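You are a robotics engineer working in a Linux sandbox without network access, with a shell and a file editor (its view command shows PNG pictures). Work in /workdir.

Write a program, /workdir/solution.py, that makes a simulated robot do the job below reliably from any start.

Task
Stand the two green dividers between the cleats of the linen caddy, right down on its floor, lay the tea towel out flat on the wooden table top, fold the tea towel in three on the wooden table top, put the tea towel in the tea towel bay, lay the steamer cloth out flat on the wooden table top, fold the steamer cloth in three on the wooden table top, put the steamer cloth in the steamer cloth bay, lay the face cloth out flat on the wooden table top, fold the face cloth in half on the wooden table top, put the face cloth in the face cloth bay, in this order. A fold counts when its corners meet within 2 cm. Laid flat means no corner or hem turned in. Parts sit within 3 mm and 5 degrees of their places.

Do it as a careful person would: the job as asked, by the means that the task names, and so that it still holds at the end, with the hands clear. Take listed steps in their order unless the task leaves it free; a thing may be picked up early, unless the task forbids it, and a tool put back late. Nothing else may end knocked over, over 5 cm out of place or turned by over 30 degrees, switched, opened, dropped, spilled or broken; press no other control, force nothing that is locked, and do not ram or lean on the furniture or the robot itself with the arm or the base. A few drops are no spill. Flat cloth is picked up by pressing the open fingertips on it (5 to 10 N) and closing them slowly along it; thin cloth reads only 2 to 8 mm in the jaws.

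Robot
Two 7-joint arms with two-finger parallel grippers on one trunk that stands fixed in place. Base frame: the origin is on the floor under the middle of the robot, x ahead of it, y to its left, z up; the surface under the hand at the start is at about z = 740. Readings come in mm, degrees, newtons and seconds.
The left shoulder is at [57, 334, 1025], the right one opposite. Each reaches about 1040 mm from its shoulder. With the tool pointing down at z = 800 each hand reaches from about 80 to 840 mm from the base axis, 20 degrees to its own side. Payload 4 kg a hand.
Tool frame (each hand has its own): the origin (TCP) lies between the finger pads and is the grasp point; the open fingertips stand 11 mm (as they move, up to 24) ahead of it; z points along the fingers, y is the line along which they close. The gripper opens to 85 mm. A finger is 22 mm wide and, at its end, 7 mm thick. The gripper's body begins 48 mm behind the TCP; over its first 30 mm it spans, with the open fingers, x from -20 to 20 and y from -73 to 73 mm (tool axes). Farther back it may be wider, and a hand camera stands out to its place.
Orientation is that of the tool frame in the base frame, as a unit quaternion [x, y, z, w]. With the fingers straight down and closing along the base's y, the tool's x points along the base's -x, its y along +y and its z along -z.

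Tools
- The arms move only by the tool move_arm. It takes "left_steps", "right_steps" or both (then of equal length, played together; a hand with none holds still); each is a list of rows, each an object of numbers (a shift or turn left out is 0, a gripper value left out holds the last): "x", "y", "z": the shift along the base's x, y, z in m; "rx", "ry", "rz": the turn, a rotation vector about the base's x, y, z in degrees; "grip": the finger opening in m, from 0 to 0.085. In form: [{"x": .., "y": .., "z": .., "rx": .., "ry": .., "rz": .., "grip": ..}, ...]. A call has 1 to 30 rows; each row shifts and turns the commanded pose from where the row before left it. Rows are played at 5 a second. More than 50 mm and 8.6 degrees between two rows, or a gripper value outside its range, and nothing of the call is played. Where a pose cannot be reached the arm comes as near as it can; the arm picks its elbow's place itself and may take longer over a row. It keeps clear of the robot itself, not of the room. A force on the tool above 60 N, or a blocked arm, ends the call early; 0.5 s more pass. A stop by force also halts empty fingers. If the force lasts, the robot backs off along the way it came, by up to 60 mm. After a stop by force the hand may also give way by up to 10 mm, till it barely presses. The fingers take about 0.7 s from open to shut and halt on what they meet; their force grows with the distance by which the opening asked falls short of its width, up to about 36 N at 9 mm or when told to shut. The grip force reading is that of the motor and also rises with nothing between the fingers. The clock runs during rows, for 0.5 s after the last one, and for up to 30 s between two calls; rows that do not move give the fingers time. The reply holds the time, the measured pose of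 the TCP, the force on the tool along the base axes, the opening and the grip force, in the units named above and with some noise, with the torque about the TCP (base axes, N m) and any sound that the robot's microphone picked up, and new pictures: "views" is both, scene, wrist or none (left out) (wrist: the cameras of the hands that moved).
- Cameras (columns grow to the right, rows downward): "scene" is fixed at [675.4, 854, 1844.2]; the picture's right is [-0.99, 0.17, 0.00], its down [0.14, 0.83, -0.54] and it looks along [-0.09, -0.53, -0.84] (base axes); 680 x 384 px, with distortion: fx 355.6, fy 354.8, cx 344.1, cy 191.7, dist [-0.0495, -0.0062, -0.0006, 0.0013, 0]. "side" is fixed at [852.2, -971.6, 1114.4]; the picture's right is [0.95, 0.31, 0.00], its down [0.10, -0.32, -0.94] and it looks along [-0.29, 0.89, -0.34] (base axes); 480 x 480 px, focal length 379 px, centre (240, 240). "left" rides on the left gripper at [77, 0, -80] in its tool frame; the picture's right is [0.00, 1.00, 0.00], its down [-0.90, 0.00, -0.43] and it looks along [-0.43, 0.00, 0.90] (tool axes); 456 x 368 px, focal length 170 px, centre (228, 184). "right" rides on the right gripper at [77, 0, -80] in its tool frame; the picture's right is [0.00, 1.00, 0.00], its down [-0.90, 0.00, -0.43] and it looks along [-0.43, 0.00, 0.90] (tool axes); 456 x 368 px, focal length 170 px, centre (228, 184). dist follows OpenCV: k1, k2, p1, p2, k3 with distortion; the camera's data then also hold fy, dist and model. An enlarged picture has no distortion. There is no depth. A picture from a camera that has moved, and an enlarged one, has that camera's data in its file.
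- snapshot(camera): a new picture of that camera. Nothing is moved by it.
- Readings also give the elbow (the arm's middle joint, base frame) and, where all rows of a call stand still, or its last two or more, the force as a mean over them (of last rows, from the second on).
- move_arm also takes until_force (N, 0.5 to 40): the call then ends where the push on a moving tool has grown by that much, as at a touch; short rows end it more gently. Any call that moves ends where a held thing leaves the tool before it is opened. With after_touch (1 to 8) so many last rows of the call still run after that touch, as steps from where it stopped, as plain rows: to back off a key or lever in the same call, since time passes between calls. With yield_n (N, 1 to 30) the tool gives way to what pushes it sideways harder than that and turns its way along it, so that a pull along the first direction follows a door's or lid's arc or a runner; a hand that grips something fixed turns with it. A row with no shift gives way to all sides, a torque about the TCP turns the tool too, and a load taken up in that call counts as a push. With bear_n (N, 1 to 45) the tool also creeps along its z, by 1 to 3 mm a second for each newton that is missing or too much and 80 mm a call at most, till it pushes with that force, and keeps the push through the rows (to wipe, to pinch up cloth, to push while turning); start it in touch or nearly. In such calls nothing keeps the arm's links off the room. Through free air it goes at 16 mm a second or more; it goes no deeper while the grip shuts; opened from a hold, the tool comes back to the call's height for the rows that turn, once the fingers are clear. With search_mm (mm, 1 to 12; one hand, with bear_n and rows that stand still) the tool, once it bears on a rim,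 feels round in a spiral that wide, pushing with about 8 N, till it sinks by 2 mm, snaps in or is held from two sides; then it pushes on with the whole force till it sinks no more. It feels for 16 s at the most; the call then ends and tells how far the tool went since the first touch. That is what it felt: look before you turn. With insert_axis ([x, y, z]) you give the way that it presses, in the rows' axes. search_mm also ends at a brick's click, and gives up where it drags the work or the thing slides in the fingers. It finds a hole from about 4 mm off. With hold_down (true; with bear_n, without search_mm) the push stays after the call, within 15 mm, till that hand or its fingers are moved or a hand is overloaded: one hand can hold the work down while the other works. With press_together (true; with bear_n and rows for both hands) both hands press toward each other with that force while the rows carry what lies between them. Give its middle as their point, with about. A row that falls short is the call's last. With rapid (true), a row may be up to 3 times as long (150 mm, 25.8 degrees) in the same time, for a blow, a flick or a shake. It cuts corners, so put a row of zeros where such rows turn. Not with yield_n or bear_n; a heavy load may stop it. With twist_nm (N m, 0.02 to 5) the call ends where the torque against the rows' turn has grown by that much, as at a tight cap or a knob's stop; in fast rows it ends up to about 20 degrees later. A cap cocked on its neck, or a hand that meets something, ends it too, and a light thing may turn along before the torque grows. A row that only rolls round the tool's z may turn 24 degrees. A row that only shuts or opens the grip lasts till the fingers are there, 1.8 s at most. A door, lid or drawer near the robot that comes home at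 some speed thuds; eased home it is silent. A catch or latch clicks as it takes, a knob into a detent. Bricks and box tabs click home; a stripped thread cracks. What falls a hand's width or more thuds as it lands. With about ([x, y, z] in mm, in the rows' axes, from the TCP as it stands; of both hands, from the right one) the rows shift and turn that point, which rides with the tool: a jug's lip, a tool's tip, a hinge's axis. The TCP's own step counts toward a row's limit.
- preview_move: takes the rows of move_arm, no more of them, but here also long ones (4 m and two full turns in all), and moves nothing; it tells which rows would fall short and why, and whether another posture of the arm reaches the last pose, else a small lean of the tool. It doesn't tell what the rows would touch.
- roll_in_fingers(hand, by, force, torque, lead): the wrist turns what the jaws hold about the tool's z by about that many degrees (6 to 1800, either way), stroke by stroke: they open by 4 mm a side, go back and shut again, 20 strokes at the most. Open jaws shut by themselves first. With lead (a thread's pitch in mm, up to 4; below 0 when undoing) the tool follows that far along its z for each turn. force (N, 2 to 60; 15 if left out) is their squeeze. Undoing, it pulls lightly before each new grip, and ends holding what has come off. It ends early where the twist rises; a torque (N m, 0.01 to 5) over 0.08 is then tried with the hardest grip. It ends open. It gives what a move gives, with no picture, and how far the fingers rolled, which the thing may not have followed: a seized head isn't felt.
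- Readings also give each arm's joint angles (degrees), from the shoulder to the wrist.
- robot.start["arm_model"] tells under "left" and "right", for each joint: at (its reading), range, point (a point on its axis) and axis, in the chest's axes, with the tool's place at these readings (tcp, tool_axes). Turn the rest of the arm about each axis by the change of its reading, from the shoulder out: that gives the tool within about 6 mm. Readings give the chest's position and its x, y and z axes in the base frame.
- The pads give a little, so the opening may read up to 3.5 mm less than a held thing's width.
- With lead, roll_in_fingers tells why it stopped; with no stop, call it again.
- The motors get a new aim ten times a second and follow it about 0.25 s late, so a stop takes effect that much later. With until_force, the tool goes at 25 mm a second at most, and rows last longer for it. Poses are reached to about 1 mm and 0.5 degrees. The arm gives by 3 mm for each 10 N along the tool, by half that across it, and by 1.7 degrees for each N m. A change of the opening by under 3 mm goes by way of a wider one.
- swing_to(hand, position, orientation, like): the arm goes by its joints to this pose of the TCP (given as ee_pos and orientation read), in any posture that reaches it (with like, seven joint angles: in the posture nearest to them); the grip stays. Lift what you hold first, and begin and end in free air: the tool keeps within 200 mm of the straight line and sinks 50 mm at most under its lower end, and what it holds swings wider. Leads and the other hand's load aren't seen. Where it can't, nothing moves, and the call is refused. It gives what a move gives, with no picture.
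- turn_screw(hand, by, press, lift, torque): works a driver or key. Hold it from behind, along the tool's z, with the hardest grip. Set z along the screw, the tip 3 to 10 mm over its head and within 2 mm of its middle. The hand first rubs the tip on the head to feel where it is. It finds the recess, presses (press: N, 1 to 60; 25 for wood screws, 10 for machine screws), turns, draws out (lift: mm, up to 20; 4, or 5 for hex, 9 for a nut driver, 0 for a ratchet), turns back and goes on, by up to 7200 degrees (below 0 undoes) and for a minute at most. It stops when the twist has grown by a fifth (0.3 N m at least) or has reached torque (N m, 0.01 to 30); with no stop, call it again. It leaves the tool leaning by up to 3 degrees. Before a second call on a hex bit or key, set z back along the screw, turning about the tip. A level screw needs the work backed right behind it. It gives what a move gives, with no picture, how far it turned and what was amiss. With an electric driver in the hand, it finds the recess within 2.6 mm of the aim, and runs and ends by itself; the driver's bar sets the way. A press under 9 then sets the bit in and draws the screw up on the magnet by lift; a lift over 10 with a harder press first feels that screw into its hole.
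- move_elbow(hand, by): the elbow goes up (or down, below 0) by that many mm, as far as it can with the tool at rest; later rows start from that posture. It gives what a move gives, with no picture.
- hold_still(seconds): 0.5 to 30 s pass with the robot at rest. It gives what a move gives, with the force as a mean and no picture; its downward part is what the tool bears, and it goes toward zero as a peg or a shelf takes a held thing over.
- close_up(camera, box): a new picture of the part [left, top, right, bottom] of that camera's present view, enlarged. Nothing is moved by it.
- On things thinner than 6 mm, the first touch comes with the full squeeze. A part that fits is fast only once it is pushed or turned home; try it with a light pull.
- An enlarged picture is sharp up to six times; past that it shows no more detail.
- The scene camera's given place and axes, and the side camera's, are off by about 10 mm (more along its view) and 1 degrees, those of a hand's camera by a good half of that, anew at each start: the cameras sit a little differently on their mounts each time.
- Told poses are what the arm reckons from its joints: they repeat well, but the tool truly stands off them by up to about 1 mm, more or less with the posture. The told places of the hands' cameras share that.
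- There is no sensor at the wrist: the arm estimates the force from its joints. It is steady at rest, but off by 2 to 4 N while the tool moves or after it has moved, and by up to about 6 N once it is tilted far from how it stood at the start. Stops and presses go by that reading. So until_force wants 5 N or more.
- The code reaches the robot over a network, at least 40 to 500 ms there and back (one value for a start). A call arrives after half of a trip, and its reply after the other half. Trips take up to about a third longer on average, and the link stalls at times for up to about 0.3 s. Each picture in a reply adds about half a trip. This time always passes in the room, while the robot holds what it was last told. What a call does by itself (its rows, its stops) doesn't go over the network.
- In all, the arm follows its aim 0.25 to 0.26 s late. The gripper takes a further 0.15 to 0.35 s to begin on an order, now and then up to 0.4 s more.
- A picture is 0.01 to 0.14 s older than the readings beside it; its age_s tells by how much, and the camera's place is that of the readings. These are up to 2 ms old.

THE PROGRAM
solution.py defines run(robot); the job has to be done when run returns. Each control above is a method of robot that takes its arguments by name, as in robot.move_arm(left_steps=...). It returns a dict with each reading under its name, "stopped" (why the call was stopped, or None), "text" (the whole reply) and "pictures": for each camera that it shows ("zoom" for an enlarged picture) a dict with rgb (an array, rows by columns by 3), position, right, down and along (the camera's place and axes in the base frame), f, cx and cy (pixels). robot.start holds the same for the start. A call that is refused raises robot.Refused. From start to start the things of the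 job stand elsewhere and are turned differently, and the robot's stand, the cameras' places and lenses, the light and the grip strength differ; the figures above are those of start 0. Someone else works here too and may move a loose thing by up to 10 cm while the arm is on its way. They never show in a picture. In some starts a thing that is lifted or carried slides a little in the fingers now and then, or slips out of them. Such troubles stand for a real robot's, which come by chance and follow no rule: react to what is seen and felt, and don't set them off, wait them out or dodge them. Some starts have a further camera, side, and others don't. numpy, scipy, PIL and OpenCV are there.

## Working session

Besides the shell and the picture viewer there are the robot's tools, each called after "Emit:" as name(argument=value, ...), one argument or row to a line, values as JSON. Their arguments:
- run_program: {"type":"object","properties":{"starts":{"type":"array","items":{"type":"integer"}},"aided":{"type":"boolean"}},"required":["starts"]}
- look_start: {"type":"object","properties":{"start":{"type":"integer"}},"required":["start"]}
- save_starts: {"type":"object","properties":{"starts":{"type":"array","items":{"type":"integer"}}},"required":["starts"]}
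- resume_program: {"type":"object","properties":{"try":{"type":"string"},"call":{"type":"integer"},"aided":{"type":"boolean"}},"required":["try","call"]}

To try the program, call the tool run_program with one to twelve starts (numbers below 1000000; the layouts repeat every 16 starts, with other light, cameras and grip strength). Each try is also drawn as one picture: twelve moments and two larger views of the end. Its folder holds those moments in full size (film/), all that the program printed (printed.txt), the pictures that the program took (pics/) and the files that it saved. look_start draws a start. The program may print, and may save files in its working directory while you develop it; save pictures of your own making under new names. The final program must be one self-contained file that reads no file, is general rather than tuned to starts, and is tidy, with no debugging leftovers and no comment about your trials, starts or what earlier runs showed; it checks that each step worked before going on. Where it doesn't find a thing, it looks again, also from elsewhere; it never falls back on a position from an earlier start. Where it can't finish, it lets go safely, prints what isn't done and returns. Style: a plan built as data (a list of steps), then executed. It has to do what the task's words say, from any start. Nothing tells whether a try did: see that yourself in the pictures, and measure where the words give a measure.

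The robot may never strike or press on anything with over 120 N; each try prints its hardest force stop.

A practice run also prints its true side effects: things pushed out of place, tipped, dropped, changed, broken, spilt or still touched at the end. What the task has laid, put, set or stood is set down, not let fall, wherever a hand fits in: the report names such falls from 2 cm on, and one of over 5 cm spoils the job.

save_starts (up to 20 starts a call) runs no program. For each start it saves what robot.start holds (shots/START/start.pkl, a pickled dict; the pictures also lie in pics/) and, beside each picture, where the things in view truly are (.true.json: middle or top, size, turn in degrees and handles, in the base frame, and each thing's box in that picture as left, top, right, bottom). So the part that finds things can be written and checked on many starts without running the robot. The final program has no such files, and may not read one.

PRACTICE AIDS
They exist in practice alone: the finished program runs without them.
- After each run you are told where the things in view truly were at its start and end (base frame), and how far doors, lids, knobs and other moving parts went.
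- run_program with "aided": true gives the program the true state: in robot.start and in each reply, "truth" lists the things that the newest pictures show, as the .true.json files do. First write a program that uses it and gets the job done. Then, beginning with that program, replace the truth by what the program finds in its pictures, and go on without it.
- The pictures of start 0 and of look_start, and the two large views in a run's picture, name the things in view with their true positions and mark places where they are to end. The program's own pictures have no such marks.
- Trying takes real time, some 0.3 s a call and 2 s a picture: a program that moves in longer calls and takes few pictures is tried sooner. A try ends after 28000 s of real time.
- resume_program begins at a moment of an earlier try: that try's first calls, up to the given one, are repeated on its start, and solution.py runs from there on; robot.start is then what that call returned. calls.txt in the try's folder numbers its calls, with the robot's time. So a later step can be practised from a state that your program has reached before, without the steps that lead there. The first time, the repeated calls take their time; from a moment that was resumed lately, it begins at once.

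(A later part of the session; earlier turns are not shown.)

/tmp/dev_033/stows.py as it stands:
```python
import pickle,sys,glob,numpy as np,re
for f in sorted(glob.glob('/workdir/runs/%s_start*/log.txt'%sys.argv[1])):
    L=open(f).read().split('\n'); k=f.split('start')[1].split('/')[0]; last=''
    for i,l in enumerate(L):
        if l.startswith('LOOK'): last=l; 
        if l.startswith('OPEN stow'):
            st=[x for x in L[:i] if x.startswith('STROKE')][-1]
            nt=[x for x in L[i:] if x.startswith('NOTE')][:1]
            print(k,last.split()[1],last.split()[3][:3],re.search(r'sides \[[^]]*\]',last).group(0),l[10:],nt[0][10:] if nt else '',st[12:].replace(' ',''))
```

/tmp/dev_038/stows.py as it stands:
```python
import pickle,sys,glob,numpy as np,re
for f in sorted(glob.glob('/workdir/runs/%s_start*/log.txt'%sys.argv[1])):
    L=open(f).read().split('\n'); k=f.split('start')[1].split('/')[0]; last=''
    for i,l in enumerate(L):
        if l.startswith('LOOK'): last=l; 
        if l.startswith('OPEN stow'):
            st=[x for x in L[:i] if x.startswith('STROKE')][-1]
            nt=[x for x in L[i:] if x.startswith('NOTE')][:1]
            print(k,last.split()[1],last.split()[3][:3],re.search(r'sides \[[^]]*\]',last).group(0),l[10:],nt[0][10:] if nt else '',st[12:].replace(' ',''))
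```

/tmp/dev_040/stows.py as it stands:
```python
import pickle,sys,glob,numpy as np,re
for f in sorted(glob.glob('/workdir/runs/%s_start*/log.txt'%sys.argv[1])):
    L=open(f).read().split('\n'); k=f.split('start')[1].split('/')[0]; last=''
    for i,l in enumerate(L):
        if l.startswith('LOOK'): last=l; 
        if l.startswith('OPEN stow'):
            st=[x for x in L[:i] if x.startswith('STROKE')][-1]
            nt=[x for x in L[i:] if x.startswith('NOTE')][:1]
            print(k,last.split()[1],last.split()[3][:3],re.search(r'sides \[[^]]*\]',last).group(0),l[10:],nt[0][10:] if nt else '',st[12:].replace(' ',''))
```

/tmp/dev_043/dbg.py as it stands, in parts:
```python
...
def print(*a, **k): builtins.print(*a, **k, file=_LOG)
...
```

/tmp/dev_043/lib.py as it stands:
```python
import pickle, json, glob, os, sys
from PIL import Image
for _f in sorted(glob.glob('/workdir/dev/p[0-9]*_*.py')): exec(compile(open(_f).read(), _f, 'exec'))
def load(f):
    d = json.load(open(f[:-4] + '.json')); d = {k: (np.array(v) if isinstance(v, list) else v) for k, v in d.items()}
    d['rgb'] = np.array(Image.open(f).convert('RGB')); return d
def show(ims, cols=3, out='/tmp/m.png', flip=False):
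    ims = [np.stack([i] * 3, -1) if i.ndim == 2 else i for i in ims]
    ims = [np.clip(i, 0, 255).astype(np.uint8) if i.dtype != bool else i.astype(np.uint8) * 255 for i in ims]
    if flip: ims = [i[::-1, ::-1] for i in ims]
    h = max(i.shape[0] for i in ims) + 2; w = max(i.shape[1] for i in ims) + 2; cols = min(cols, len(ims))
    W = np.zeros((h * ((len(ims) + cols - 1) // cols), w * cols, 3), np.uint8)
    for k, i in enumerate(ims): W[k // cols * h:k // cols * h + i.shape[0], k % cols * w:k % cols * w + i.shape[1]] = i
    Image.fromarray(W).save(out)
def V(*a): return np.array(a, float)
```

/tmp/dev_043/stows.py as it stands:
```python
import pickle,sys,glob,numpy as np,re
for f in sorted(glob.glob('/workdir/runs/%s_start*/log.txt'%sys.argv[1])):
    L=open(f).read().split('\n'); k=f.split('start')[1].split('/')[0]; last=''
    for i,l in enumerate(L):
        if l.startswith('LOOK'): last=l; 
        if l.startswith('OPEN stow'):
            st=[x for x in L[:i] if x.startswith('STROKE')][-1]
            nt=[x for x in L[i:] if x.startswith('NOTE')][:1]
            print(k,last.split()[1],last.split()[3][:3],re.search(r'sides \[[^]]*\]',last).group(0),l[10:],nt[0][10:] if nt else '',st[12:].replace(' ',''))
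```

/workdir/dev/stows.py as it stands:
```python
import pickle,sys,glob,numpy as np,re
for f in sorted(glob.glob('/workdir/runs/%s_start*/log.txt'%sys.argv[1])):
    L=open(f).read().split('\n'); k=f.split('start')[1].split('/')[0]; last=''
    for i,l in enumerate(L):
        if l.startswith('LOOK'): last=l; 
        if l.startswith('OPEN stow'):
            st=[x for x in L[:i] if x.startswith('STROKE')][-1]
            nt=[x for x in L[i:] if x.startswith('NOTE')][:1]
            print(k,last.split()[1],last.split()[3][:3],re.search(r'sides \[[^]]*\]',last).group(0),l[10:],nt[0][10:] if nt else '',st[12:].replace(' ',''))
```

```bash
cd /workdir; cat > dev/grips.py <<'E'
import sys,glob,re
from collections import Counter
rows=[]
for run in sys.argv[1:]:
  for d in sorted(glob.glob('/workdir/runs/%s_start*'%run)):
    L=open(d+'/log.txt').read().split('\n')
    name=None
    for i,l in enumerate(L):
        if l.startswith('LOOK'): name=l.split()[3]
        if l.startswith('OPEN') and 'hang' in l:
            def rd(m): return {h:(float(o),float(f)) for h,o,f in re.findall(r'([LR]) \[[^\]]*\] F\[[^\]]*\] o([\d.]+)/(\d+)',m)}
            first=rd(L[i-1]); last=dict(first); reg=set(); j=i+1
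            while j<len(L) and L[j].startswith('  #') and ' move_arm 2 ' in L[j]:
                r=rd(L[j]); last.update(r); reg|=set(r); j+=1
            if j<len(L): last.update(rd(L[j]))
            k=j
            while k<len(L) and not L[k].startswith('LOOK'): k+=1
            slip=any('could not be carried' in m for m in L[j:k]); miss=any('missed' in m for m in L[j:k])
            for h in first: rows.append((d[-11:],name,first[h],h in reg,last[h],slip,miss))
for nm in ('face','thin'):
    R=[r for r in rows if (r[1]=='face')==(nm=='face')]
    print(nm,len(R),'regrips',sum(r[3] for r in R))
    print(' reg:',' '.join('%.1f/%d>%.1f/%d%s'%(*r[2],*r[4],'S' if r[5] else '') for r in R if r[3])[:2500])
    bins=[0,.5,1,1.5,2,2.5,3,3.4,4,5,7,99]
    print(' ',[(a,sum(a<=r[4][0]<b and not r[6] for r in R),sum(a<=r[4][0]<b and r[5] for r in R)) for a,b in zip(bins,bins[1:])])
E
python3 dev/grips.py 043
```

```text
face 187 regrips 111
 reg: 6.8/10>3.2/43 5.8/6>0.0/35 7.2/12>4.7/42 6.1/4>2.9/37S 8.3/18>6.5/28 6.1/7>4.3/43 6.8/5>4.3/42 3.2/11>2.5/43 7.6/12>6.8/19 6.8/10>4.7/42 7.6/14>6.1/43 7.6/14>6.5/22 7.2/14>6.1/34 8.3/13>6.1/43 7.2/13>5.8/43 7.6/14>6.5/20 6.8/12>4.7/43 7.2/14>5.0/43 7.6/13>4.3/43 7.9/13>4.7/43 6.8/8>4.7/43 6.1/9>4.0/43 7.1/4>3.7/32 8.0/10>4.5/36 6.1/6>2.9/36 6.1/4>3.5/36 6.7/4>2.6/28S 8.0/5>5.1/35 8.0/10>6.1/20 7.0/4>4.5/36 7.7/7>3.5/36 7.6/12>5.9/20 4.9/16>3.2/27 6.8/7>4.3/28 8.4/14>7.3/17S 5.7/3>2.4/22S 8.4/19>7.3/20 5.9/6>3.2/28 6.5/9>4.9/28 6.8/5>4.9/28 6.5/8>4.9/28S 5.1/5>2.4/28S 8.4/11>6.8/13 8.4/18>7.6/27 8.1/13>5.7/28 5.7/6>4.1/27 7.3/11>4.9/28 6.5/9>5.1/28 8.0/8>3.6/23 6.8/4>4.0/24 6.8/5>4.8/22S 6.8/2>2.9/22 7.2/3>4.8/22 4.8/13>4.4/22 6.5/5>4.1/21 7.5/9>6.8/10 6.1/5>0.0/7 5.4/3>2.7/22S 8.5/10>5.1/22 7.5/9>5.4/22 7.1/10>4.4/22 7.5/10>5.4/22 6.8/7>4.8/22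 5.1/3>2.7/22 8.4/12>6.7/21 7.9/13>6.7/21 7.7/10>4.8/42 6.5/7>4.3/42 7.2/11>5.5/42 6.7/6>5.3/26 6.8/5>4.1/34 8.0/6>4.1/34 8.0/10>4.4/34 7.1/7>4.8/33 5.3/9>4.1/34 7.7/5>3.2/33S 8.3/14>5.3/34 7.1/7>4.4/34 6.5/6>4.4/34 8.3/10>6.0/34 6.8/3>3.6/28 5.6/6>4.1/34 6.5/6>5.3/21 7.1/6>4.4/34 7.1/9>4.4/34 7.1/10>5.3/34 7.7/10>4.1/34 8.3/9>4.8/34 7.1/9>5.3/34 7.7/4>4.4/34 8.3/8>4.4/34 8.0/8>5.6/24 5.6/3>3.2/33 5.9/4>4.0/38 5.0/8>3.6/38 4.8/5>3.2/40 4.0/10>3.2/39S 4.0/11>2.4/40 3.2/17>2.8/40 8.4/17>7.6/21 8.0/17>7.2/21 8.0/18>7.2/20 8.0/19>6.8/40 7.6/6>5.2/24 7.2/8>4.4/40 6.8/20>6.0/26 5.6/8>4.0/40 3.2/10>2.4/40S 4.8/9>3.2/39 4.8/11>2.4/40S 5.6/5>3.6/40
  [(0, 0, 0), (0.5, 0, 0), (1, 0, 0), (1.5, 1, 1), (2, 8, 5), (2.5, 14, 5), (3, 11, 3), (3.4, 9, 0), (4, 57, 3), (5, 36, 1), (7, 32, 2)]
thin 222 regrips 112
 reg: 2.5/4>1.9/32 2.8/16>2.5/32 1.9/12>1.6/32 1.9/14>1.9/32 1.9/16>1.6/32 0.9/17>0.3/32 1.9/16>1.9/32 1.9/2>1.6/32 1.9/16>1.9/32 1.9/15>1.9/32 2.5/14>1.9/32 1.9/20>1.9/36 1.9/16>1.9/36 2.6/19>1.9/36 3.2/4>2.6/36 6.4/20>2.6/25 1.9/20>1.6/36 1.9/18>1.9/28 1.6/17>1.6/28 2.9/11>2.5/23 2.5/4>2.1/23 3.6/16>3.2/23 2.5/16>2.5/22 8.4/3>2.5/23 2.5/15>2.5/22 2.1/11>2.1/23 2.5/12>2.1/22 2.5/15>2.5/23 2.5/12>2.5/22 4.0/6>2.5/23 4.8/3>1.5/23 2.1/14>2.1/22 2.1/15>2.1/23 6.1/6>2.1/23 2.5/14>2.5/23 1.5/12>0.8/23S 2.1/17>2.1/23 2.5/18>2.5/23 2.5/3>1.5/23 3.2/5>2.5/23 2.1/16>1.5/23 2.5/14>2.1/22 2.4/16>2.4/22 1.7/4>1.4/22S 6.1/2>2.0/22 2.0/17>2.0/22 3.7/6>2.4/22 6.5/3>2.4/22 5.4/3>2.4/21 3.1/4>2.0/22 7.1/5>3.7/22 3.6/11>1.7/42 2.9/9>1.9/42 6.5/10>1.4/26 6.8/17>5.0/26 2.2/14>2.2/26 2.9/13>2.5/26 2.9/20>2.5/25 2.5/19>2.5/26 2.5/12>2.2/26 2.5/17>2.2/26 2.2/10>0.7/26S 2.2/14>2.2/26S 2.2/9>2.2/26 7.9/18>2.5/25 2.2/12>2.2/26 2.2/15>2.2/26 2.2/16>2.2/26 2.5/18>2.2/26 2.2/10>2.2/26 2.9/8>2.2/26 2.5/13>2.2/26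 3.2/10>2.2/26 2.9/4>2.2/26 2.2/9>1.4/26 6.5/18>2.5/25 2.5/14>2.2/26 3.2/11>2.9/25 2.0/14>1.5/34 7.7/4>4.4/25 7.7/4>4.5/32 1.9/13>1.9/32 2.4/8>1.9/32 6.7/5>4.5/32 2.4/10>2.4/32 7.7/4>1.6/32 6.7/7>4.0/24 6.4/4>2.4/32 2.9/9>2.4/32 2.9/9>2.4/32 7.2/3>2.9/31 8.0/6>2.4/32 2.4/8>1.9/31 2.4/12>2.4/32 3.5/12>2.9/32 2.4/8>1.9/32 5.6/4>4.0/32 3.5/9>2.4/32 7.7/14>4.5/32 5.1/4>2.4/25 2.4/4>1.9/32 7.2/4>2.9/32 2.3/12>2.0/38 2.6/17>2.3/38 2.6/17>2.3/38 2.0/19>1.7/38 3.3/9>2.3/37 2.3/18>2.3/38 2.3/16>2.0/38 2.3/18>2.0/37 2.3/18>2.0/38 2.3/16>2.0/38
  [(0, 0, 0), (0.5, 2, 2), (1, 3, 1), (1.5, 53, 0), (2, 75, 2), (2.5, 50, 0), (3, 4, 0), (3.4, 6, 0), (4, 10, 0), (5, 3, 0), (7, 1, 0)]
```

```bash
cd /workdir; ls runs | sed 's/_start.*//' | uniq -c | awk '$1>3' | tr '\n' ' '; for r in 033 038 040; do echo "-- $r"; python3 dev/grips.py $r | grep -v reg:; done; python3 dev/stows.py 043 | cut -c1-220
```

```text
     12 004       6 005      12 006      12 017      12 018      12 023      12 033      12 038      12 043 -- 033
face 91 regrips 46
  [(0, 0, 0), (0.5, 0, 0), (1, 0, 0), (1.5, 1, 1), (2, 2, 2), (2.5, 4, 2), (3, 6, 4), (3.4, 12, 1), (4, 25, 3), (5, 10, 0), (7, 8, 0)]
thin 263 regrips 132
  [(0, 0, 0), (0.5, 2, 2), (1, 2, 1), (1.5, 45, 0), (2, 128, 2), (2.5, 30, 0), (3, 14, 0), (3.4, 9, 0), (4, 8, 0), (5, 6, 0), (7, 2, 0)]
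-- 038
face 185 regrips 39
  [(0, 0, 0), (0.5, 0, 0), (1, 0, 0), (1.5, 0, 0), (2, 4, 2), (2.5, 1, 1), (3, 5, 1), (3.4, 4, 0), (4, 41, 1), (5, 43, 1), (7, 84, 0)]
thin 160 regrips 92
  [(0, 0, 0), (0.5, 0, 0), (1, 0, 0), (1.5, 50, 0), (2, 72, 0), (2.5, 5, 0), (3, 7, 0), (3.4, 2, 0), (4, 4, 0), (5, 1, 0), (7, 4, 0)]
-- 040
face 0 regrips 0
  [(0, 0, 0), (0.5, 0, 0), (1, 0, 0), (1.5, 0, 0), (2, 0, 0), (2.5, 0, 0), (3, 0, 0), (3.4, 0, 0), (4, 0, 0), (5, 0, 0), (7, 0, 0)]
thin 0 regrips 0
  [(0, 0, 0), (0.5, 0, 0), (1, 0, 0), (1.5, 0, 0), (2, 0, 0), (2.5, 0, 0), (3, 0, 0), (3.4, 0, 0), (4, 0, 0), (5, 0, 0), (7, 0, 0)]
50 20 fac sides [128. 251. 127. 251.] [8.3, 4.7]  [(7.6, 30), (4.7, 43)] [('left',[371.0,284.0],92,8),('right',[377.0,83.0],92,8)]turn-2end[600.-158.]cost46
58 10 ste sides [ 92. 258.  73. 260.] [2.5, 8.4]  [(2.5, 32), (2.5, 32)] [('left',[558.0,203.0],-90,8),('right',[560.0,-7.0],-90,8)]turn0end[480.-259.]cost44
58 11 ste sides [ 83. 263.  93. 254.] [2.5, 8.4]  [(2.5, 32), (2.5, 32)] [('left',[576.0,201.0],-89,8),('right',[581.0,-3.0],-89,8)]turn-1end[475.-259.]cost44
58 12 ste sides [ 86. 259.  93. 256.] [2.8, 8.1]  [(2.5, 32), (2.5, 32)] [('left',[601.0,199.0],-88,8),('right',[607.0,-6.0],-88,8)]turn-2end[474.-259.]cost44
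58 26 ste sides [ 78. 269.  94. 259.] [2.5, 2.5]   [('right',[490.0,-20.0],-94,8),('left',[507.0,198.0],-94,8)]turn5end[492.-259.]cost47
58 27 ste sides [ 94. 264.  81. 261.] [2.5, 2.8]   [('right',[471.0,-22.0],-101,8),('left',[513.0,188.0],-101,8)]turn11end[493.-259.]cost50
58 28 ste sides [ 91. 263.  91. 261.] [8.4, 2.5]   [('right',[452.0,-18.0],-102,8),('left',[495.0,190.0],-102,8)]turn12end[498.-259.]cost51
62 11 fac sides [128. 250. 127. 251.] [7.7, 5.8]  [(6.7, 20), (5.1, 25)] [('left',[409.0,192.0],-89,8),('right',[413.0,-8.0],-89,8)]turn-2end[706.-265.]cost139
62 28 tea sides [121. 262. 136. 252.] [8.3, 2.9]  [(2.6, 37), (3.5, 36)] [('right',[499.0,-1.0],-88,8),('left',[491.0,211.0],-88,8)]turn-3end[462.-262.]cost45
62 29 tea sides [141. 252. 124. 261.] [3.2, 3.5]  [(2.6, 37), (3.5, 36)] [('right',[484.0,3.0],-86,8),('left',[470.0,205.0],-86,8)]turn-5end[464.-263.]cost46
62 30 tea sides [146. 252. 131. 260.] [2.6, 3.5]  [(2.6, 37), (3.5, 36)] [('right',[472.0,1.0],-88,8),('left',[464.0,203.0],-88,8)]turn-3end[467.-262.]cost45
62 40 tea sides [125. 262. 130. 257.] [3.8, 9.3]  [(3.5, 23), (9.3, 36)] [('right',[457.0,-41.0],-98,8),('left',[486.0,169.0],-98,8)]turn7end[464.-262.]cost48
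64 10 ste sides [ 90. 259.  88. 257.] [2.7, 3.2]  [(2.7, 21), (3.2, 20)] [('left',[573.0,198.0],-90,8),('right',[573.0,-10.0],-90,8)]turn0end[572.-259.]cost44
65 8 fac sides [130. 253. 123. 248.] [10.4, 12.3]  [(10.1, 20), (11.2, 22)] [('left',[365.0,328.0],97,8),('right',[389.0,131.0],97,8)]turn-7end[651.-111.]cost46
65 25 tea sides [135. 260. 132. 260.] [3.2, 3.6]  [(3.2, 23), (3.2, 23)] [('right',[480.0,135.0],90,8),('left',[480.0,346.0],90,8)]turn0end[411.-110.]cost46
65 35 ste sides [ 86. 260.  90. 260.] [3.6, 3.6]  [(3.2, 22), (3.2, 23)] [('right',[491.0,128.0],90,8),('left',[491.0,338.0],90,8)]turn0end[541.-111.]cost45
67 9 ste sides [ 90. 259.  87. 260.] [3.7, 7.5]  [(3.7, 22), (4.1, 22)] [('left',[571.0,203.0],-90,8),('right',[571.0,-8.0],-90,8)]turn0end[570.-258.]cost44
67 26 fac sides [129. 252. 128. 250.] [7.1, 11.2]  [(5.1, 22), (10.9, 22)] [('left',[390.0,201.0],-90,8),('right',[389.0,2.0],-90,8)]turn0end[700.-259.]cost139
68 12 fac sides [126. 252. 130. 252.] [8.4, 6.5]  [(5.3, 26), (4.8, 42)] [('left',[383.0,184.0],-89,8),('right',[388.0,-17.0],-89,8)]turn-2end[701.-259.]cost139
68 31 tea sides [132. 259. 136. 253.] [3.1, 4.3]  [(3.1, 33), (3.6, 28)] [('right',[479.0,-15.0],-92,8),('left',[488.0,195.0],-92,8)]turn2end[462.-257.]cost46
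69 11 tea sides [139. 259. 136. 258.] [3.6, 4.3]  [(3.2, 20), (4.0, 25)] [('right',[489.0,36.0],-92,8),('left',[496.0,245.0],-92,8)]turn2end[416.-208.]cost47
69 28 ste sides [ 86. 261.  86. 253.] [2.9, 4.0]  [(3.2, 26), (3.6, 26)] [('left',[559.0,252.0],-90,8),('right',[559.0,48.0],-90,8)]turn0end[522.-209.]cost45
69 29 ste sides [ 92. 265.  93. 252.] [4.0, 3.6]  [(3.2, 26), (3.6, 26)] [('left',[577.0,255.0],-93,8),('right',[566.0,54.0],-93,8)]turn3end[519.-209.]cost46
71 33 fac sides [128. 253. 128. 253.] [6.8, 10.4]  [(6.5, 24), (10.0, 29)] [('left',[398.0,216.0],85,8),('right',[381.0,14.0],85,8)]turn4end[700.-259.]cost141
75 24 tea sides [130. 260. 133. 259.] [3.6, 2.6]  [(4.0, 25), (4.0, 38)] [('right',[508.0,66.0],-83,8),('left',[481.0,274.0],-83,8)]turn-7end[359.-156.]cost47
75 25 tea sides [129. 257. 130. 259.] [4.3, 4.0]  [(4.0, 25), (4.0, 38)] [('right',[498.0,65.0],-84,8),('left',[477.0,271.0],-84,8)]turn-6end[358.-156.]cost47
75 38 ste sides [ 82. 264.  88. 256.] [2.6, 8.2]  [(3.3, 27), (2.3, 38)] [('right',[492.0,82.0],87,8),('left',[505.0,296.0],87,8)]turn3end[488.-156.]cost47
75 39 ste sides [ 76. 258.  85. 266.] [3.3, 2.3]  [(3.3, 27), (2.3, 38)] [('right',[500.0,87.0],-84,8),('left',[479.0,294.0],-84,8)]turn-6end[485.-157.]cost47
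75 40 ste sides [ 74. 259.  85. 265.] [3.3, 2.3]  [(3.3, 27), (2.3, 38)] [('right',[487.0,86.0],-80,8),('left',[452.0,293.0],-80,8)]turn-9end[484.-156.]cost48
75 41 ste sides [ 80. 254.  79. 267.] [3.3, 2.3]  [(3.3, 27), (2.3, 38)] [('right',[476.0,88.0],-77,8),('left',[430.0,287.0],-77,8)]turn-13end[487.-156.]cost48
77 20 fac sides [129. 252. 122. 248.] [5.6, 8.0]  [(5.2, 28), (6.0, 18)] [('left',[394.0,234.0],-91,8),('right',[390.0,36.0],-91,8)]turn2end[651.-209.]cost84
```

```bash
cd /workdir; cat dev/looks.py | head -40; S=260 H=190 python3 dev/looks.py 6 043/50:19-21 043/77:19-21 043/65:34-36 043/69:28-30 043/58:10-13 043/58:26-27
```

```text
exec(open('/workdir/dev/lib.py').read())
def shape_of(d):
    cl=[c for c in CLOTHS if c.name==d['name']][0]
    class B: caddy=Box(*d['caddy'])
    p=Plan(View(d['pic'],d['mount']), d['low'], d['high']-0.4, d['z']+cl.thickness, 0.8)
    if d.get('bay'): return cl, Shape(p, max(itertools.islice(blobs(fabric(p, cl)), 4), key=lambda m: (m & p.inside(bay_of(B,cl).corners())).sum()))
    return cl, cloth_on_table(B, p, cl)
def draw(d, tag, size=270, half=240):
    cl,s=shape_of(d); m=(s.outline.min(0)+s.outline.max(0))/2; cell=2*half/size
    v=View(d['pic'],d['mount']); p=Plan(v,m-half,m+half,d['z']+cl.thickness,cell/2)
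    im=cv2.resize(p.rgb[::-1,::-1],(size,size),interpolation=cv2.INTER_AREA).copy()
    P=lambda xy: tuple(np.int32(np.round((m+half-np.asarray(xy)[:2])[::-1]/cell)).tolist())
    if d['truth']:
        for q in d['truth']['own_corners']: cv2.circle(im,P(q),4,(255,0,0))
    for acts,op,res in d['acts']:
        for (h,xy,inw),r in zip(acts,res):
            col=(0,255,0) if r>0.5 else (255,255,0)
            cv2.line(im,P(xy),P(xy-inw*max(op,5)),col,1); cv2.circle(im,P(xy),2,col,-1); cv2.putText(im,'%s%.1f'%(h[0],r),P(xy+(6,-6)),0,0.35,col)
    cv2.putText(im,'%s a%.2f o%.2f f%d'%(tag,s.area/cl.length/cl.width,d['truth']['lies_open'] if d['truth'] else 0,turned_in(s)[0][0]),(2,10),0,0.38,(255,255,255))
    cv2.putText(im,'%d,%d'%tuple(m),(2,size-4),0,0.35,(255,255,255))
    return im
if __name__=='__main__':
    ims=[]; size=int(os.environ.get('S',250)); half=int(os.environ.get('H',240))
    for a in sys.argv[2:]:
        r,*rest=a.split(':'); D=pickle.load(open('/workdir/runs/%s_start%s/looks.pkl'%tuple(r.split('/')),'rb'))
        ks=range(len(D)) if not rest else [k for part in rest[0].split(',') for k in (range(int(part.split('-')[0]),min(len(D),int(part.split('-')[-1])+1)))]
        ims+=[draw(D[k],'%s.%d'%(r.split('/')[1],k),size,half) for k in ks]
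    show(ims,int(sys.argv[1]))
```

View /tmp/m.png

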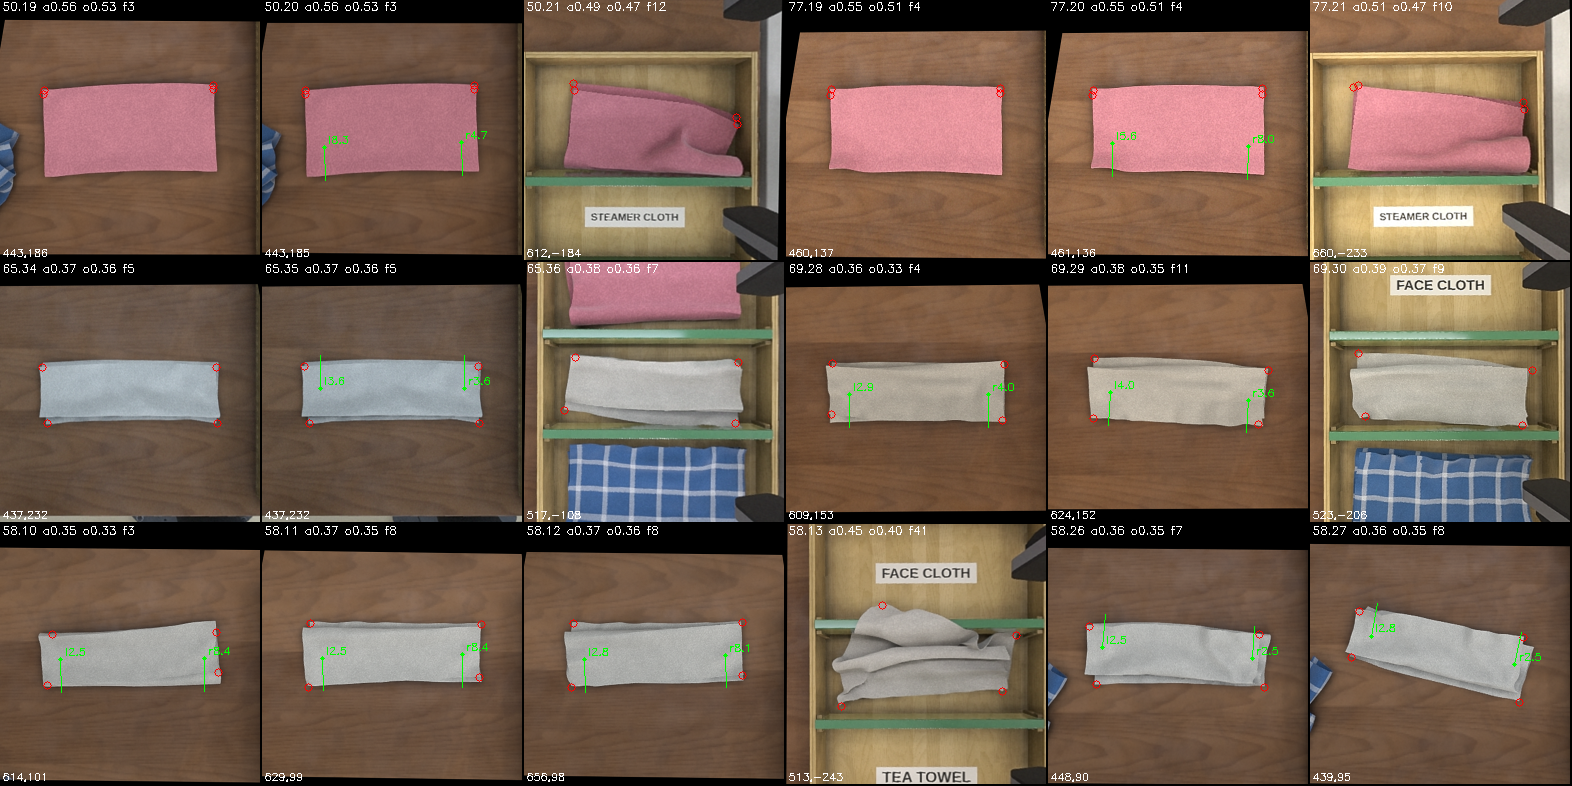

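```bash
cd /workdir; cat dev/foldstat.py; python3 dev/foldstat.py 043 | cut -c1-200; cat dev/x14.py; ls dev
```

```text
exec(open('/workdir/dev/looks.py').read().split("if __name__")[0])
rows=[]
for run in sys.argv[1:]:
  for f in sorted(glob.glob('/workdir/runs/%s_start*/looks.pkl'%run)):
    D=pickle.load(open(f,'rb')); k=f.split('start')[1].split('/')[0]
    for i,d in enumerate(D[:-1]):
        if d.get('op')=='fold' and d['acts'] and D[i+1]['step']=='fold' and D[i+1]['truth']['lies_open']<0.7:
            e=D[i+1]; way=np.mean([a[2] for a in d['acts'][0][0]],0); c0=np.array(d['truth']['own_corners'])[:,:2]; c1=np.array(e['truth']['own_corners'])[:,:2]
            o=np.argsort(c0@way); side=across(way); far=sorted(o[2:],key=lambda j:c0[j]@side); near=sorted(o[:2],key=lambda j:c0[j]@side)
            cl,s0=shape_of(d); _,s1=shape_of(e); L=(c0[far]-c0[near])@way
            fr=s1.frame; q=np.argsort(fr@way); ff=fr[sorted(q[2:],key=lambda j:fr[j]@side)]; fn=fr[sorted(q[:2],key=lambda j:fr[j]@side)]
            r=lambda v:'%4d %4d'%tuple(np.round(v))
            rows.append((cl.name[:3],'%s.%-2d L %s | bottom hem moved %s | hem-hem %s | outline beyond bottom hem %s | behind top hem %s | sideways %s'%(k,i,r(L),r((c1[far]-c0[far])@way),r((c1[far]-c1[near])@way),r((ff-c1[far])@way),r((c1[near]-fn)@way),r((c1[near]-c0[near]-c1[far]+c0[far])@side))))
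for r in sorted(rows): print(*r)
fac 50.18 L  247  233 | bottom hem moved -106  -95 | hem-hem    6    6 | outline beyond bottom hem  118  117 | behind top hem    3    5 | sideways    3  -11
fac 62.9  L  247  242 | bottom hem moved -115 -109 | hem-hem    9   11 | outline beyond bottom hem  112  111 | behind top hem    6    7 | sideways    2   -1
fac 65.6  L  239  246 | bottom hem moved  -77 -117 | hem-hem    7    5 | outline beyond bottom hem  112  119 | behind top hem    3    5 | sideways    4   -5
fac 67.24 L  248  245 | bottom hem moved -110 -105 | hem-hem    5    7 | outline beyond bottom hem  120  117 | behind top hem    2    5 | sideways    1    3
fac 68.10 L  247  245 | bottom hem moved -110 -115 | hem-hem   11    3 | outline beyond bottom hem  114  119 | behind top hem    4    5 | sideways    1    1
fac 71.22 L  232  248 | bottom hem moved  -56 -114 | hem-hem   30    6 | outline beyond bottom hem   70  120 | behind top hem    4    8 | sideways  -17  -11
fac 71.31 L  243  246 | bottom hem moved -112 -111 | hem-hem    5    8 | outline beyond bottom hem  118  116 | behind top hem    6    4 | sideways    1    4
fac 77.18 L  245  244 | bottom hem moved -105 -108 | hem-hem    8    8 | outline beyond bottom hem  111  117 | behind top hem    4    5 | sideways    3   11
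ste 58.24 L  251  247 | bottom hem moved    9    7 | hem-hem   85   77 | outline beyond bottom hem   -2   -3 | behind top hem   12    3 | sideways   -9  -13
ste 58.8  L  253  250 | bottom hem moved  -12    3 | hem-hem   58   74 | outline beyond bottom hem   14   -3 | behind top hem   20    3 | sideways    6   -5
ste 64.8  L  252  253 | bottom hem moved    7    6 | hem-hem   80   75 | outline beyond bottom hem    3    1 | behind top hem    7   13 | sideways   -2   -4
ste 65.33 L  256  253 | bottom hem moved    5    8 | hem-hem   83   83 | outline beyond bottom hem   -2   -6 | behind top hem    9    9 | sideways   -3    2
ste 67.7  L  253  245 | bottom hem moved    4    7 | hem-hem   83   81 | outline beyond bottom hem    2    0 | behind top hem    5    7 | sideways   -1   -1
ste 69.19 L  249  245 | bottom hem moved   36   -3 | hem-hem  100   81 | outline beyond bottom hem    2    0 | behind top hem    1    6 | sideways  -15   -5
ste 69.26 L  246  246 | bottom hem moved    1    0 | hem-hem   82   74 | outline beyond bottom hem    2    1 | behind top hem    1   10 | sideways    4    2
ste 75.36 L  253  248 | bottom hem moved   -8   12 | hem-hem   65   80 | outline beyond bottom hem   11    6 | behind top hem   12   -5 | sideways    0   -5
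tea 62.26 L  383  369 | bottom hem moved   10    0 | hem-hem  140  118 | outline beyond bottom hem   -5   -3 | behind top hem    0    6 | sideways   -8   -2
tea 62.38 L  380  365 | bottom hem moved   -4   39 | hem-hem  117  113 | outline beyond bottom hem    4    3 | behind top hem    9    7 | sideways   18    6
tea 65.23 L  373  379 | bottom hem moved   -4   -4 | hem-hem  107  114 | outline beyond bottom hem   14   10 | behind top hem   12   11 | sideways   -1   -3
tea 68.29 L  381  372 | bottom hem moved   -2   14 | hem-hem  115  111 | outline beyond bottom hem   11   10 | behind top hem   10   12 | sideways   11    2
tea 69.9  L  385  379 | bottom hem moved  -10   -5 | hem-hem  111  103 | outline beyond bottom hem   13   17 | behind top hem   12   20 | sideways    3    5
tea 75.22 L  377  374 | bottom hem moved  -12   -3 | hem-hem  101  106 | outline beyond bottom hem   23    4 | behind top hem    9   20 | sideways   -2   -4
SHOTS = []
def note(b, cloth, tag, grip=None, where=None):
    robot = b.robot
    if grip:
        p = np.mean([tips_of(b.arms.measured(h)) for h in grip.fingers], 0) - 30 * UP
        SHOTS.append(robot.zoom('scene', p, 130)['pictures']['zoom']['rgb'])
        h = list(grip.fingers)[0]
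        SHOTS.append(robot.snapshot(camera=h)['pictures'][h]['rgb'])
    robot.snapshot(camera='scene')
    c = np.array(robot.truth[cloth.name][0]['own_corners']).astype(int)
    say(tag, str(c.tolist()).replace(' ', ''), [round(length(c[k] - c[k - 1])) for k in range(4)], grip and [b.arms.opening(h) for h in grip.fingers] or '')
def dump(rows=2):
    cv2.imwrite('/tmp/m.png', np.vstack([np.hstack([cv2.resize(i, (300, round(300 * i.shape[0] / i.shape[1]))) if k else cv2.resize(i, (300, 170)) for i in SHOTS[k::2]]) for k in (0, 1)])[..., ::-1])
def ends_grip(b, cloth, shape, goal, angle, floor, opening=44., out=8, tilt=4., force=7., sag=40):
    f = np.roll(shape.frame, -np.argmin(shape.sides[:2]), 0)
    ends = [(f[0] + f[1]) / 2, (f[2] + f[3]) / 2]; along = unit(ends[1] - ends[0])
    holds = [Hold(ends[0] - out * along, along), Hold(ends[1] + out * along, -along)]
    bite = Bite(opening, tilt, 0, force=force)
    middle = middle_of(holds, bite); span = length(ends[1] - ends[0]) + 2 * out - 2 * opening
    turn = wrap(angle + 90 - heading(along), 180)
    route = [Station(middle, 60, 0, span - sag), Station(middle, 130, 0, span - sag), Station(goal, 130, turn, span - sag), Station(goal, floor + 50, turn, span - sag), Station(goal, floor + 25, turn, span - sag / 4), Station(goal, floor + 9, turn, span)]
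    return choose_grip(b, shape, holds, bite, [(0, route)])
def ends_test(b, cloth, **k):
    shape = find_cloth(b, cloth); note(b, cloth, 'before'); bay = bay_of(b, cloth)
    grip = ends_grip(b, cloth, shape, bay.centre, bay.angle, CADDY_FLOOR, **k)
    grip.take(cloth, shape, 22); note(b, cloth, 'pinched', grip)
    grip.carry(grip.route[:2], 120); note(b, cloth, 'hanging', grip)
    grip.carry(grip.route[2:], 120); note(b, cloth, 'down', grip)
    for f in grip.fingers.values(): f.hold = f.hold._replace(floor=CADDY_FLOOR + 2 * cloth.thickness)
    grip.bite = grip.bite._replace(opening=26)
    grip.unpinch(cloth, grip.route[-1].turn); note(b, cloth, 'off', grip)
    s = cloth_in_bay(b, cloth); say(np.round(s.sides)); dump()
def edge_grip(b, cloth, shape, lead, inset, opening, out, tilt, force):
    e = np.argmax((shape.frame + np.roll(shape.frame, -1, 0)) @ lead); a, c = np.roll(shape.frame, -e, 0)[:2]; along = unit(c - a)
    holds = [Hold(corner + side * inset * along - out * across(along), across(along)) for corner, side in ((a, 1), (c, -1))]
    return choose_grip(b, shape, holds, Bite(opening, tilt, 0, force=force))
def bite_test(b, cloth, lead, variants):
    rows = []
    for v in variants:
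        shape = find_cloth(b, cloth); note(b, cloth, 'before %s' % np.round(shape.sides))
        grip = edge_grip(b, cloth, shape, lead, *v); arms = b.arms; row = {h: [] for h in HANDS}
        def shot():
            for h in HANDS: row[h].append(cv2.resize(b.robot.close_up(camera=h, box=[168, 180, 288, 277])['pictures']['zoom']['rgb'], (170, 137)))
        grip.hover(grip.bite.opening)
        ops = [*np.arange(grip.bite.opening, 3.9, -5.0), 0.0, 0.0]
        grip.stroke(ops[:4], 2 + 1.5 * cloth.thickness, grip.bite.force); shot()
        zs = [round(arms.measured(h).pos[2] - t.opened(ops[3]).pos[2], 1) for h, t in grip.touches.items()]
        for part in (ops[3:6], ops[5:]):
            arms.move({h: [Pose(arms.aim[h].pos + t.opened(o).pos - t.opened(part[0]).pos + (k / 50, 0, 0), None, o) for k, o in enumerate(part[1:], 1)] for h, t in grip.touches.items()}, 50, bear_n=grip.bite.force); shot()
        say(v, zs, [arms.opening(h) for h in HANDS])
        now = dict(arms.aim)
        arms.move({h: raised(p, 25) for h, p in now.items()}, 60); shot(); say([arms.opening(h) for h in HANDS])
        arms.move({h: raised(p, 3) for h, p in now.items()}, 60)
        grip.smooth_down(16 * lead)
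        rows.append(np.hstack(row['left'] + row['right']))
    cv2.imwrite('/tmp/m.png', np.vstack(rows)[..., ::-1])
an1.py
an2.py
an3.py
an4.py
base.py
both.sh
corners.py
dbg.py
dv.py
e1.py
e2.py
e3.py
e4.py
e5.py
e6.py
e7.py
e8.py
ed.py
folds.py
foldstat.py
grips.py
lib.py
lk.sh
looks.py
mends.py
mock.py
mont.py
old_p5_cloth.py
p0_head.py
p1_arms.py
p2_view.py
p3_bench.py
p4_dividers.py
p5_shape.py
p6_grip.py
p7_cloth.py
p8_plan.py
r1.py
r2.py
rs.py
seq.py
slips.py
stows.py
v1.py
v2.py
x10.py
x11.py
x12.py
x13.py
x14.py
x15.py
x5.py
x7.py
x8.py
x9.py
```

```bash
cd /workdir; python3 - <<'E'
import re
L=open('/workdir/runs/043_start67/log.txt').read().split('\n')
i=[k for k,l in enumerate(L) if l.startswith('LOOK 1 ')][0]; j=[k for k,l in enumerate(L) if l.startswith('LOOK 3 ')][0]
t=None
for l in L[i-3:j]:
    m=re.match(r'  #(\d+) t=([\d.]+) real=(\d+) (\w+) (\d+) (\{.*?\})?',l)
    if m:
        print('%s dt=%.1f real=%d %s %s %s'%(m[1],float(m[2])-(t or float(m[2])),int(m[3]),m[4],m[5],m[6] or ''), re.findall(r'([LR]) \[(\d+)[.\d]*, (-?\d+)[.\d]*, (\d+)',l)); t=float(m[2])
    else: print(l[:70])
E
grep -h "real=" runs/043_start*/log.txt | awk '{print $1,$2,$3}' | tail -1; for s in 50 58 62 64 65 67; do grep "real=" runs/043_start$s/log.txt | tail -1 | awk '{print $1,$2,$3}'; done
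```

```text
111 dt=0.0 real=404 move_arm 2  [('L', '689', '637', '832')]
112 dt=3.4 real=410 move_arm 14  [('L', '595', '300', '1154'), ('R', '537', '-278', '969')]
114 dt=2.3 real=413 move_arm 6  [('L', '703', '457', '1115'), ('R', '537', '-278', '970')]
LOOK 1 lay_flat steamer cloth area 0.26 sides [121. 183. 130. 146.] fa
117 dt=2.8 real=419 move_arm 8  [('L', '716', '523', '823'), ('R', '537', '-278', '970')]
STROKE take [('left', [706.0, 540.0], 29, 0)] turn -119 end [705.  95.
119 dt=1.4 real=423 move_arm 3  [('L', '716', '523', '767')]
120 dt=1.7 real=427 move_arm 5 {'bear_n': 9.0} [('L', '716', '523', '764')]
121 dt=2.4 real=435 move_arm 9 {'bear_n': 9.0} [('L', '726', '508', '765')]
OPEN hang_by_tip [2.4] 
122 dt=1.7 real=440 move_arm 2  [('L', '725', '508', '765')]
123 dt=0.8 real=442 move_arm 1  [('L', '724', '505', '771')]
NOTE grip [(2.4, 22)]
124 dt=5.0 real=458 move_arm 18  [('L', '363', '96', '1078')]
125 dt=3.9 real=471 move_arm 16  [('L', '705', '95', '772')]
STROKE unpinch [('left', [706.0, 540.0], 29, 0)] turn -119 end [705.  
126 dt=1.6 real=477 move_arm 1  [('L', '704', '95', '768')]
127 dt=1.7 real=481 move_arm 5 {'bear_n': 6} [('L', '705', '94', '765')]
128 dt=2.6 real=489 move_arm 10 {'bear_n': 6} [('L', '740', '93', '762')]
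129 dt=1.2 real=492 move_arm 2  [('L', '738', '95', '829')]
130 dt=3.4 real=496 move_arm 14  [('L', '550', '95', '1124'), ('R', '537', '-278', '970')]
LOOK 2 lay_flat steamer cloth area 0.48 sides [370. 201. 101. 183.] fa
133 dt=4.2 real=504 move_arm 12  [('L', '488', '54', '822'), ('R', '537', '-278', '970')]
STROKE take [('left', [470.0, 51.0], -79, 0)] turn 169 end [705.  95.]
135 dt=1.5 real=508 move_arm 3  [('L', '488', '53', '768')]
136 dt=1.6 real=511 move_arm 5 {'bear_n': 9.0} [('L', '489', '53', '763')]
137 dt=2.4 real=518 move_arm 9 {'bear_n': 9.0} [('L', '507', '55', '765')]
OPEN hang_by_tip [2.0] 
138 dt=0.9 real=520 move_arm 1  [('L', '507', '57', '772')]
NOTE grip [(2.0, 22)]
139 dt=5.2 real=536 move_arm 23  [('L', '361', '95', '1079')]
140 dt=4.0 real=548 move_arm 16  [('L', '706', '95', '772')]
STROKE unpinch [('left', [470.0, 51.0], -79, 0)] turn 169 end [705.  9
141 dt=0.8 real=551 move_arm 1  [('L', '705', '95', '766')]
142 dt=1.6 real=556 move_arm 5 {'bear_n': 6} [('L', '706', '95', '765')]
143 dt=2.7 real=563 move_arm 10 {'bear_n': 6} [('L', '741', '94', '762')]
144 dt=1.2 real=566 move_arm 2  [('L', '738', '95', '829')]
145 dt=3.4 real=572 move_arm 14  [('L', '550', '95', '1124'), ('R', '537', '-278', '970')]
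#644 t=1172.7 real=3417
#606 t=1153.7 real=3439
#465 t=853.1 real=2367
#650 t=1178.9 real=2861
#554 t=1154.7 real=3020
#677 t=1171.4 real=2763
#635 t=1178.2 real=3022
```

```bash
cd /workdir; S=200 H=230 python3 dev/looks.py 8 043/50:2-9 043/64:13-18,23-24 043/67:13-20 043/77:4-11 043/75:3-10 043/67:30-37
```

```text
(no output)
```

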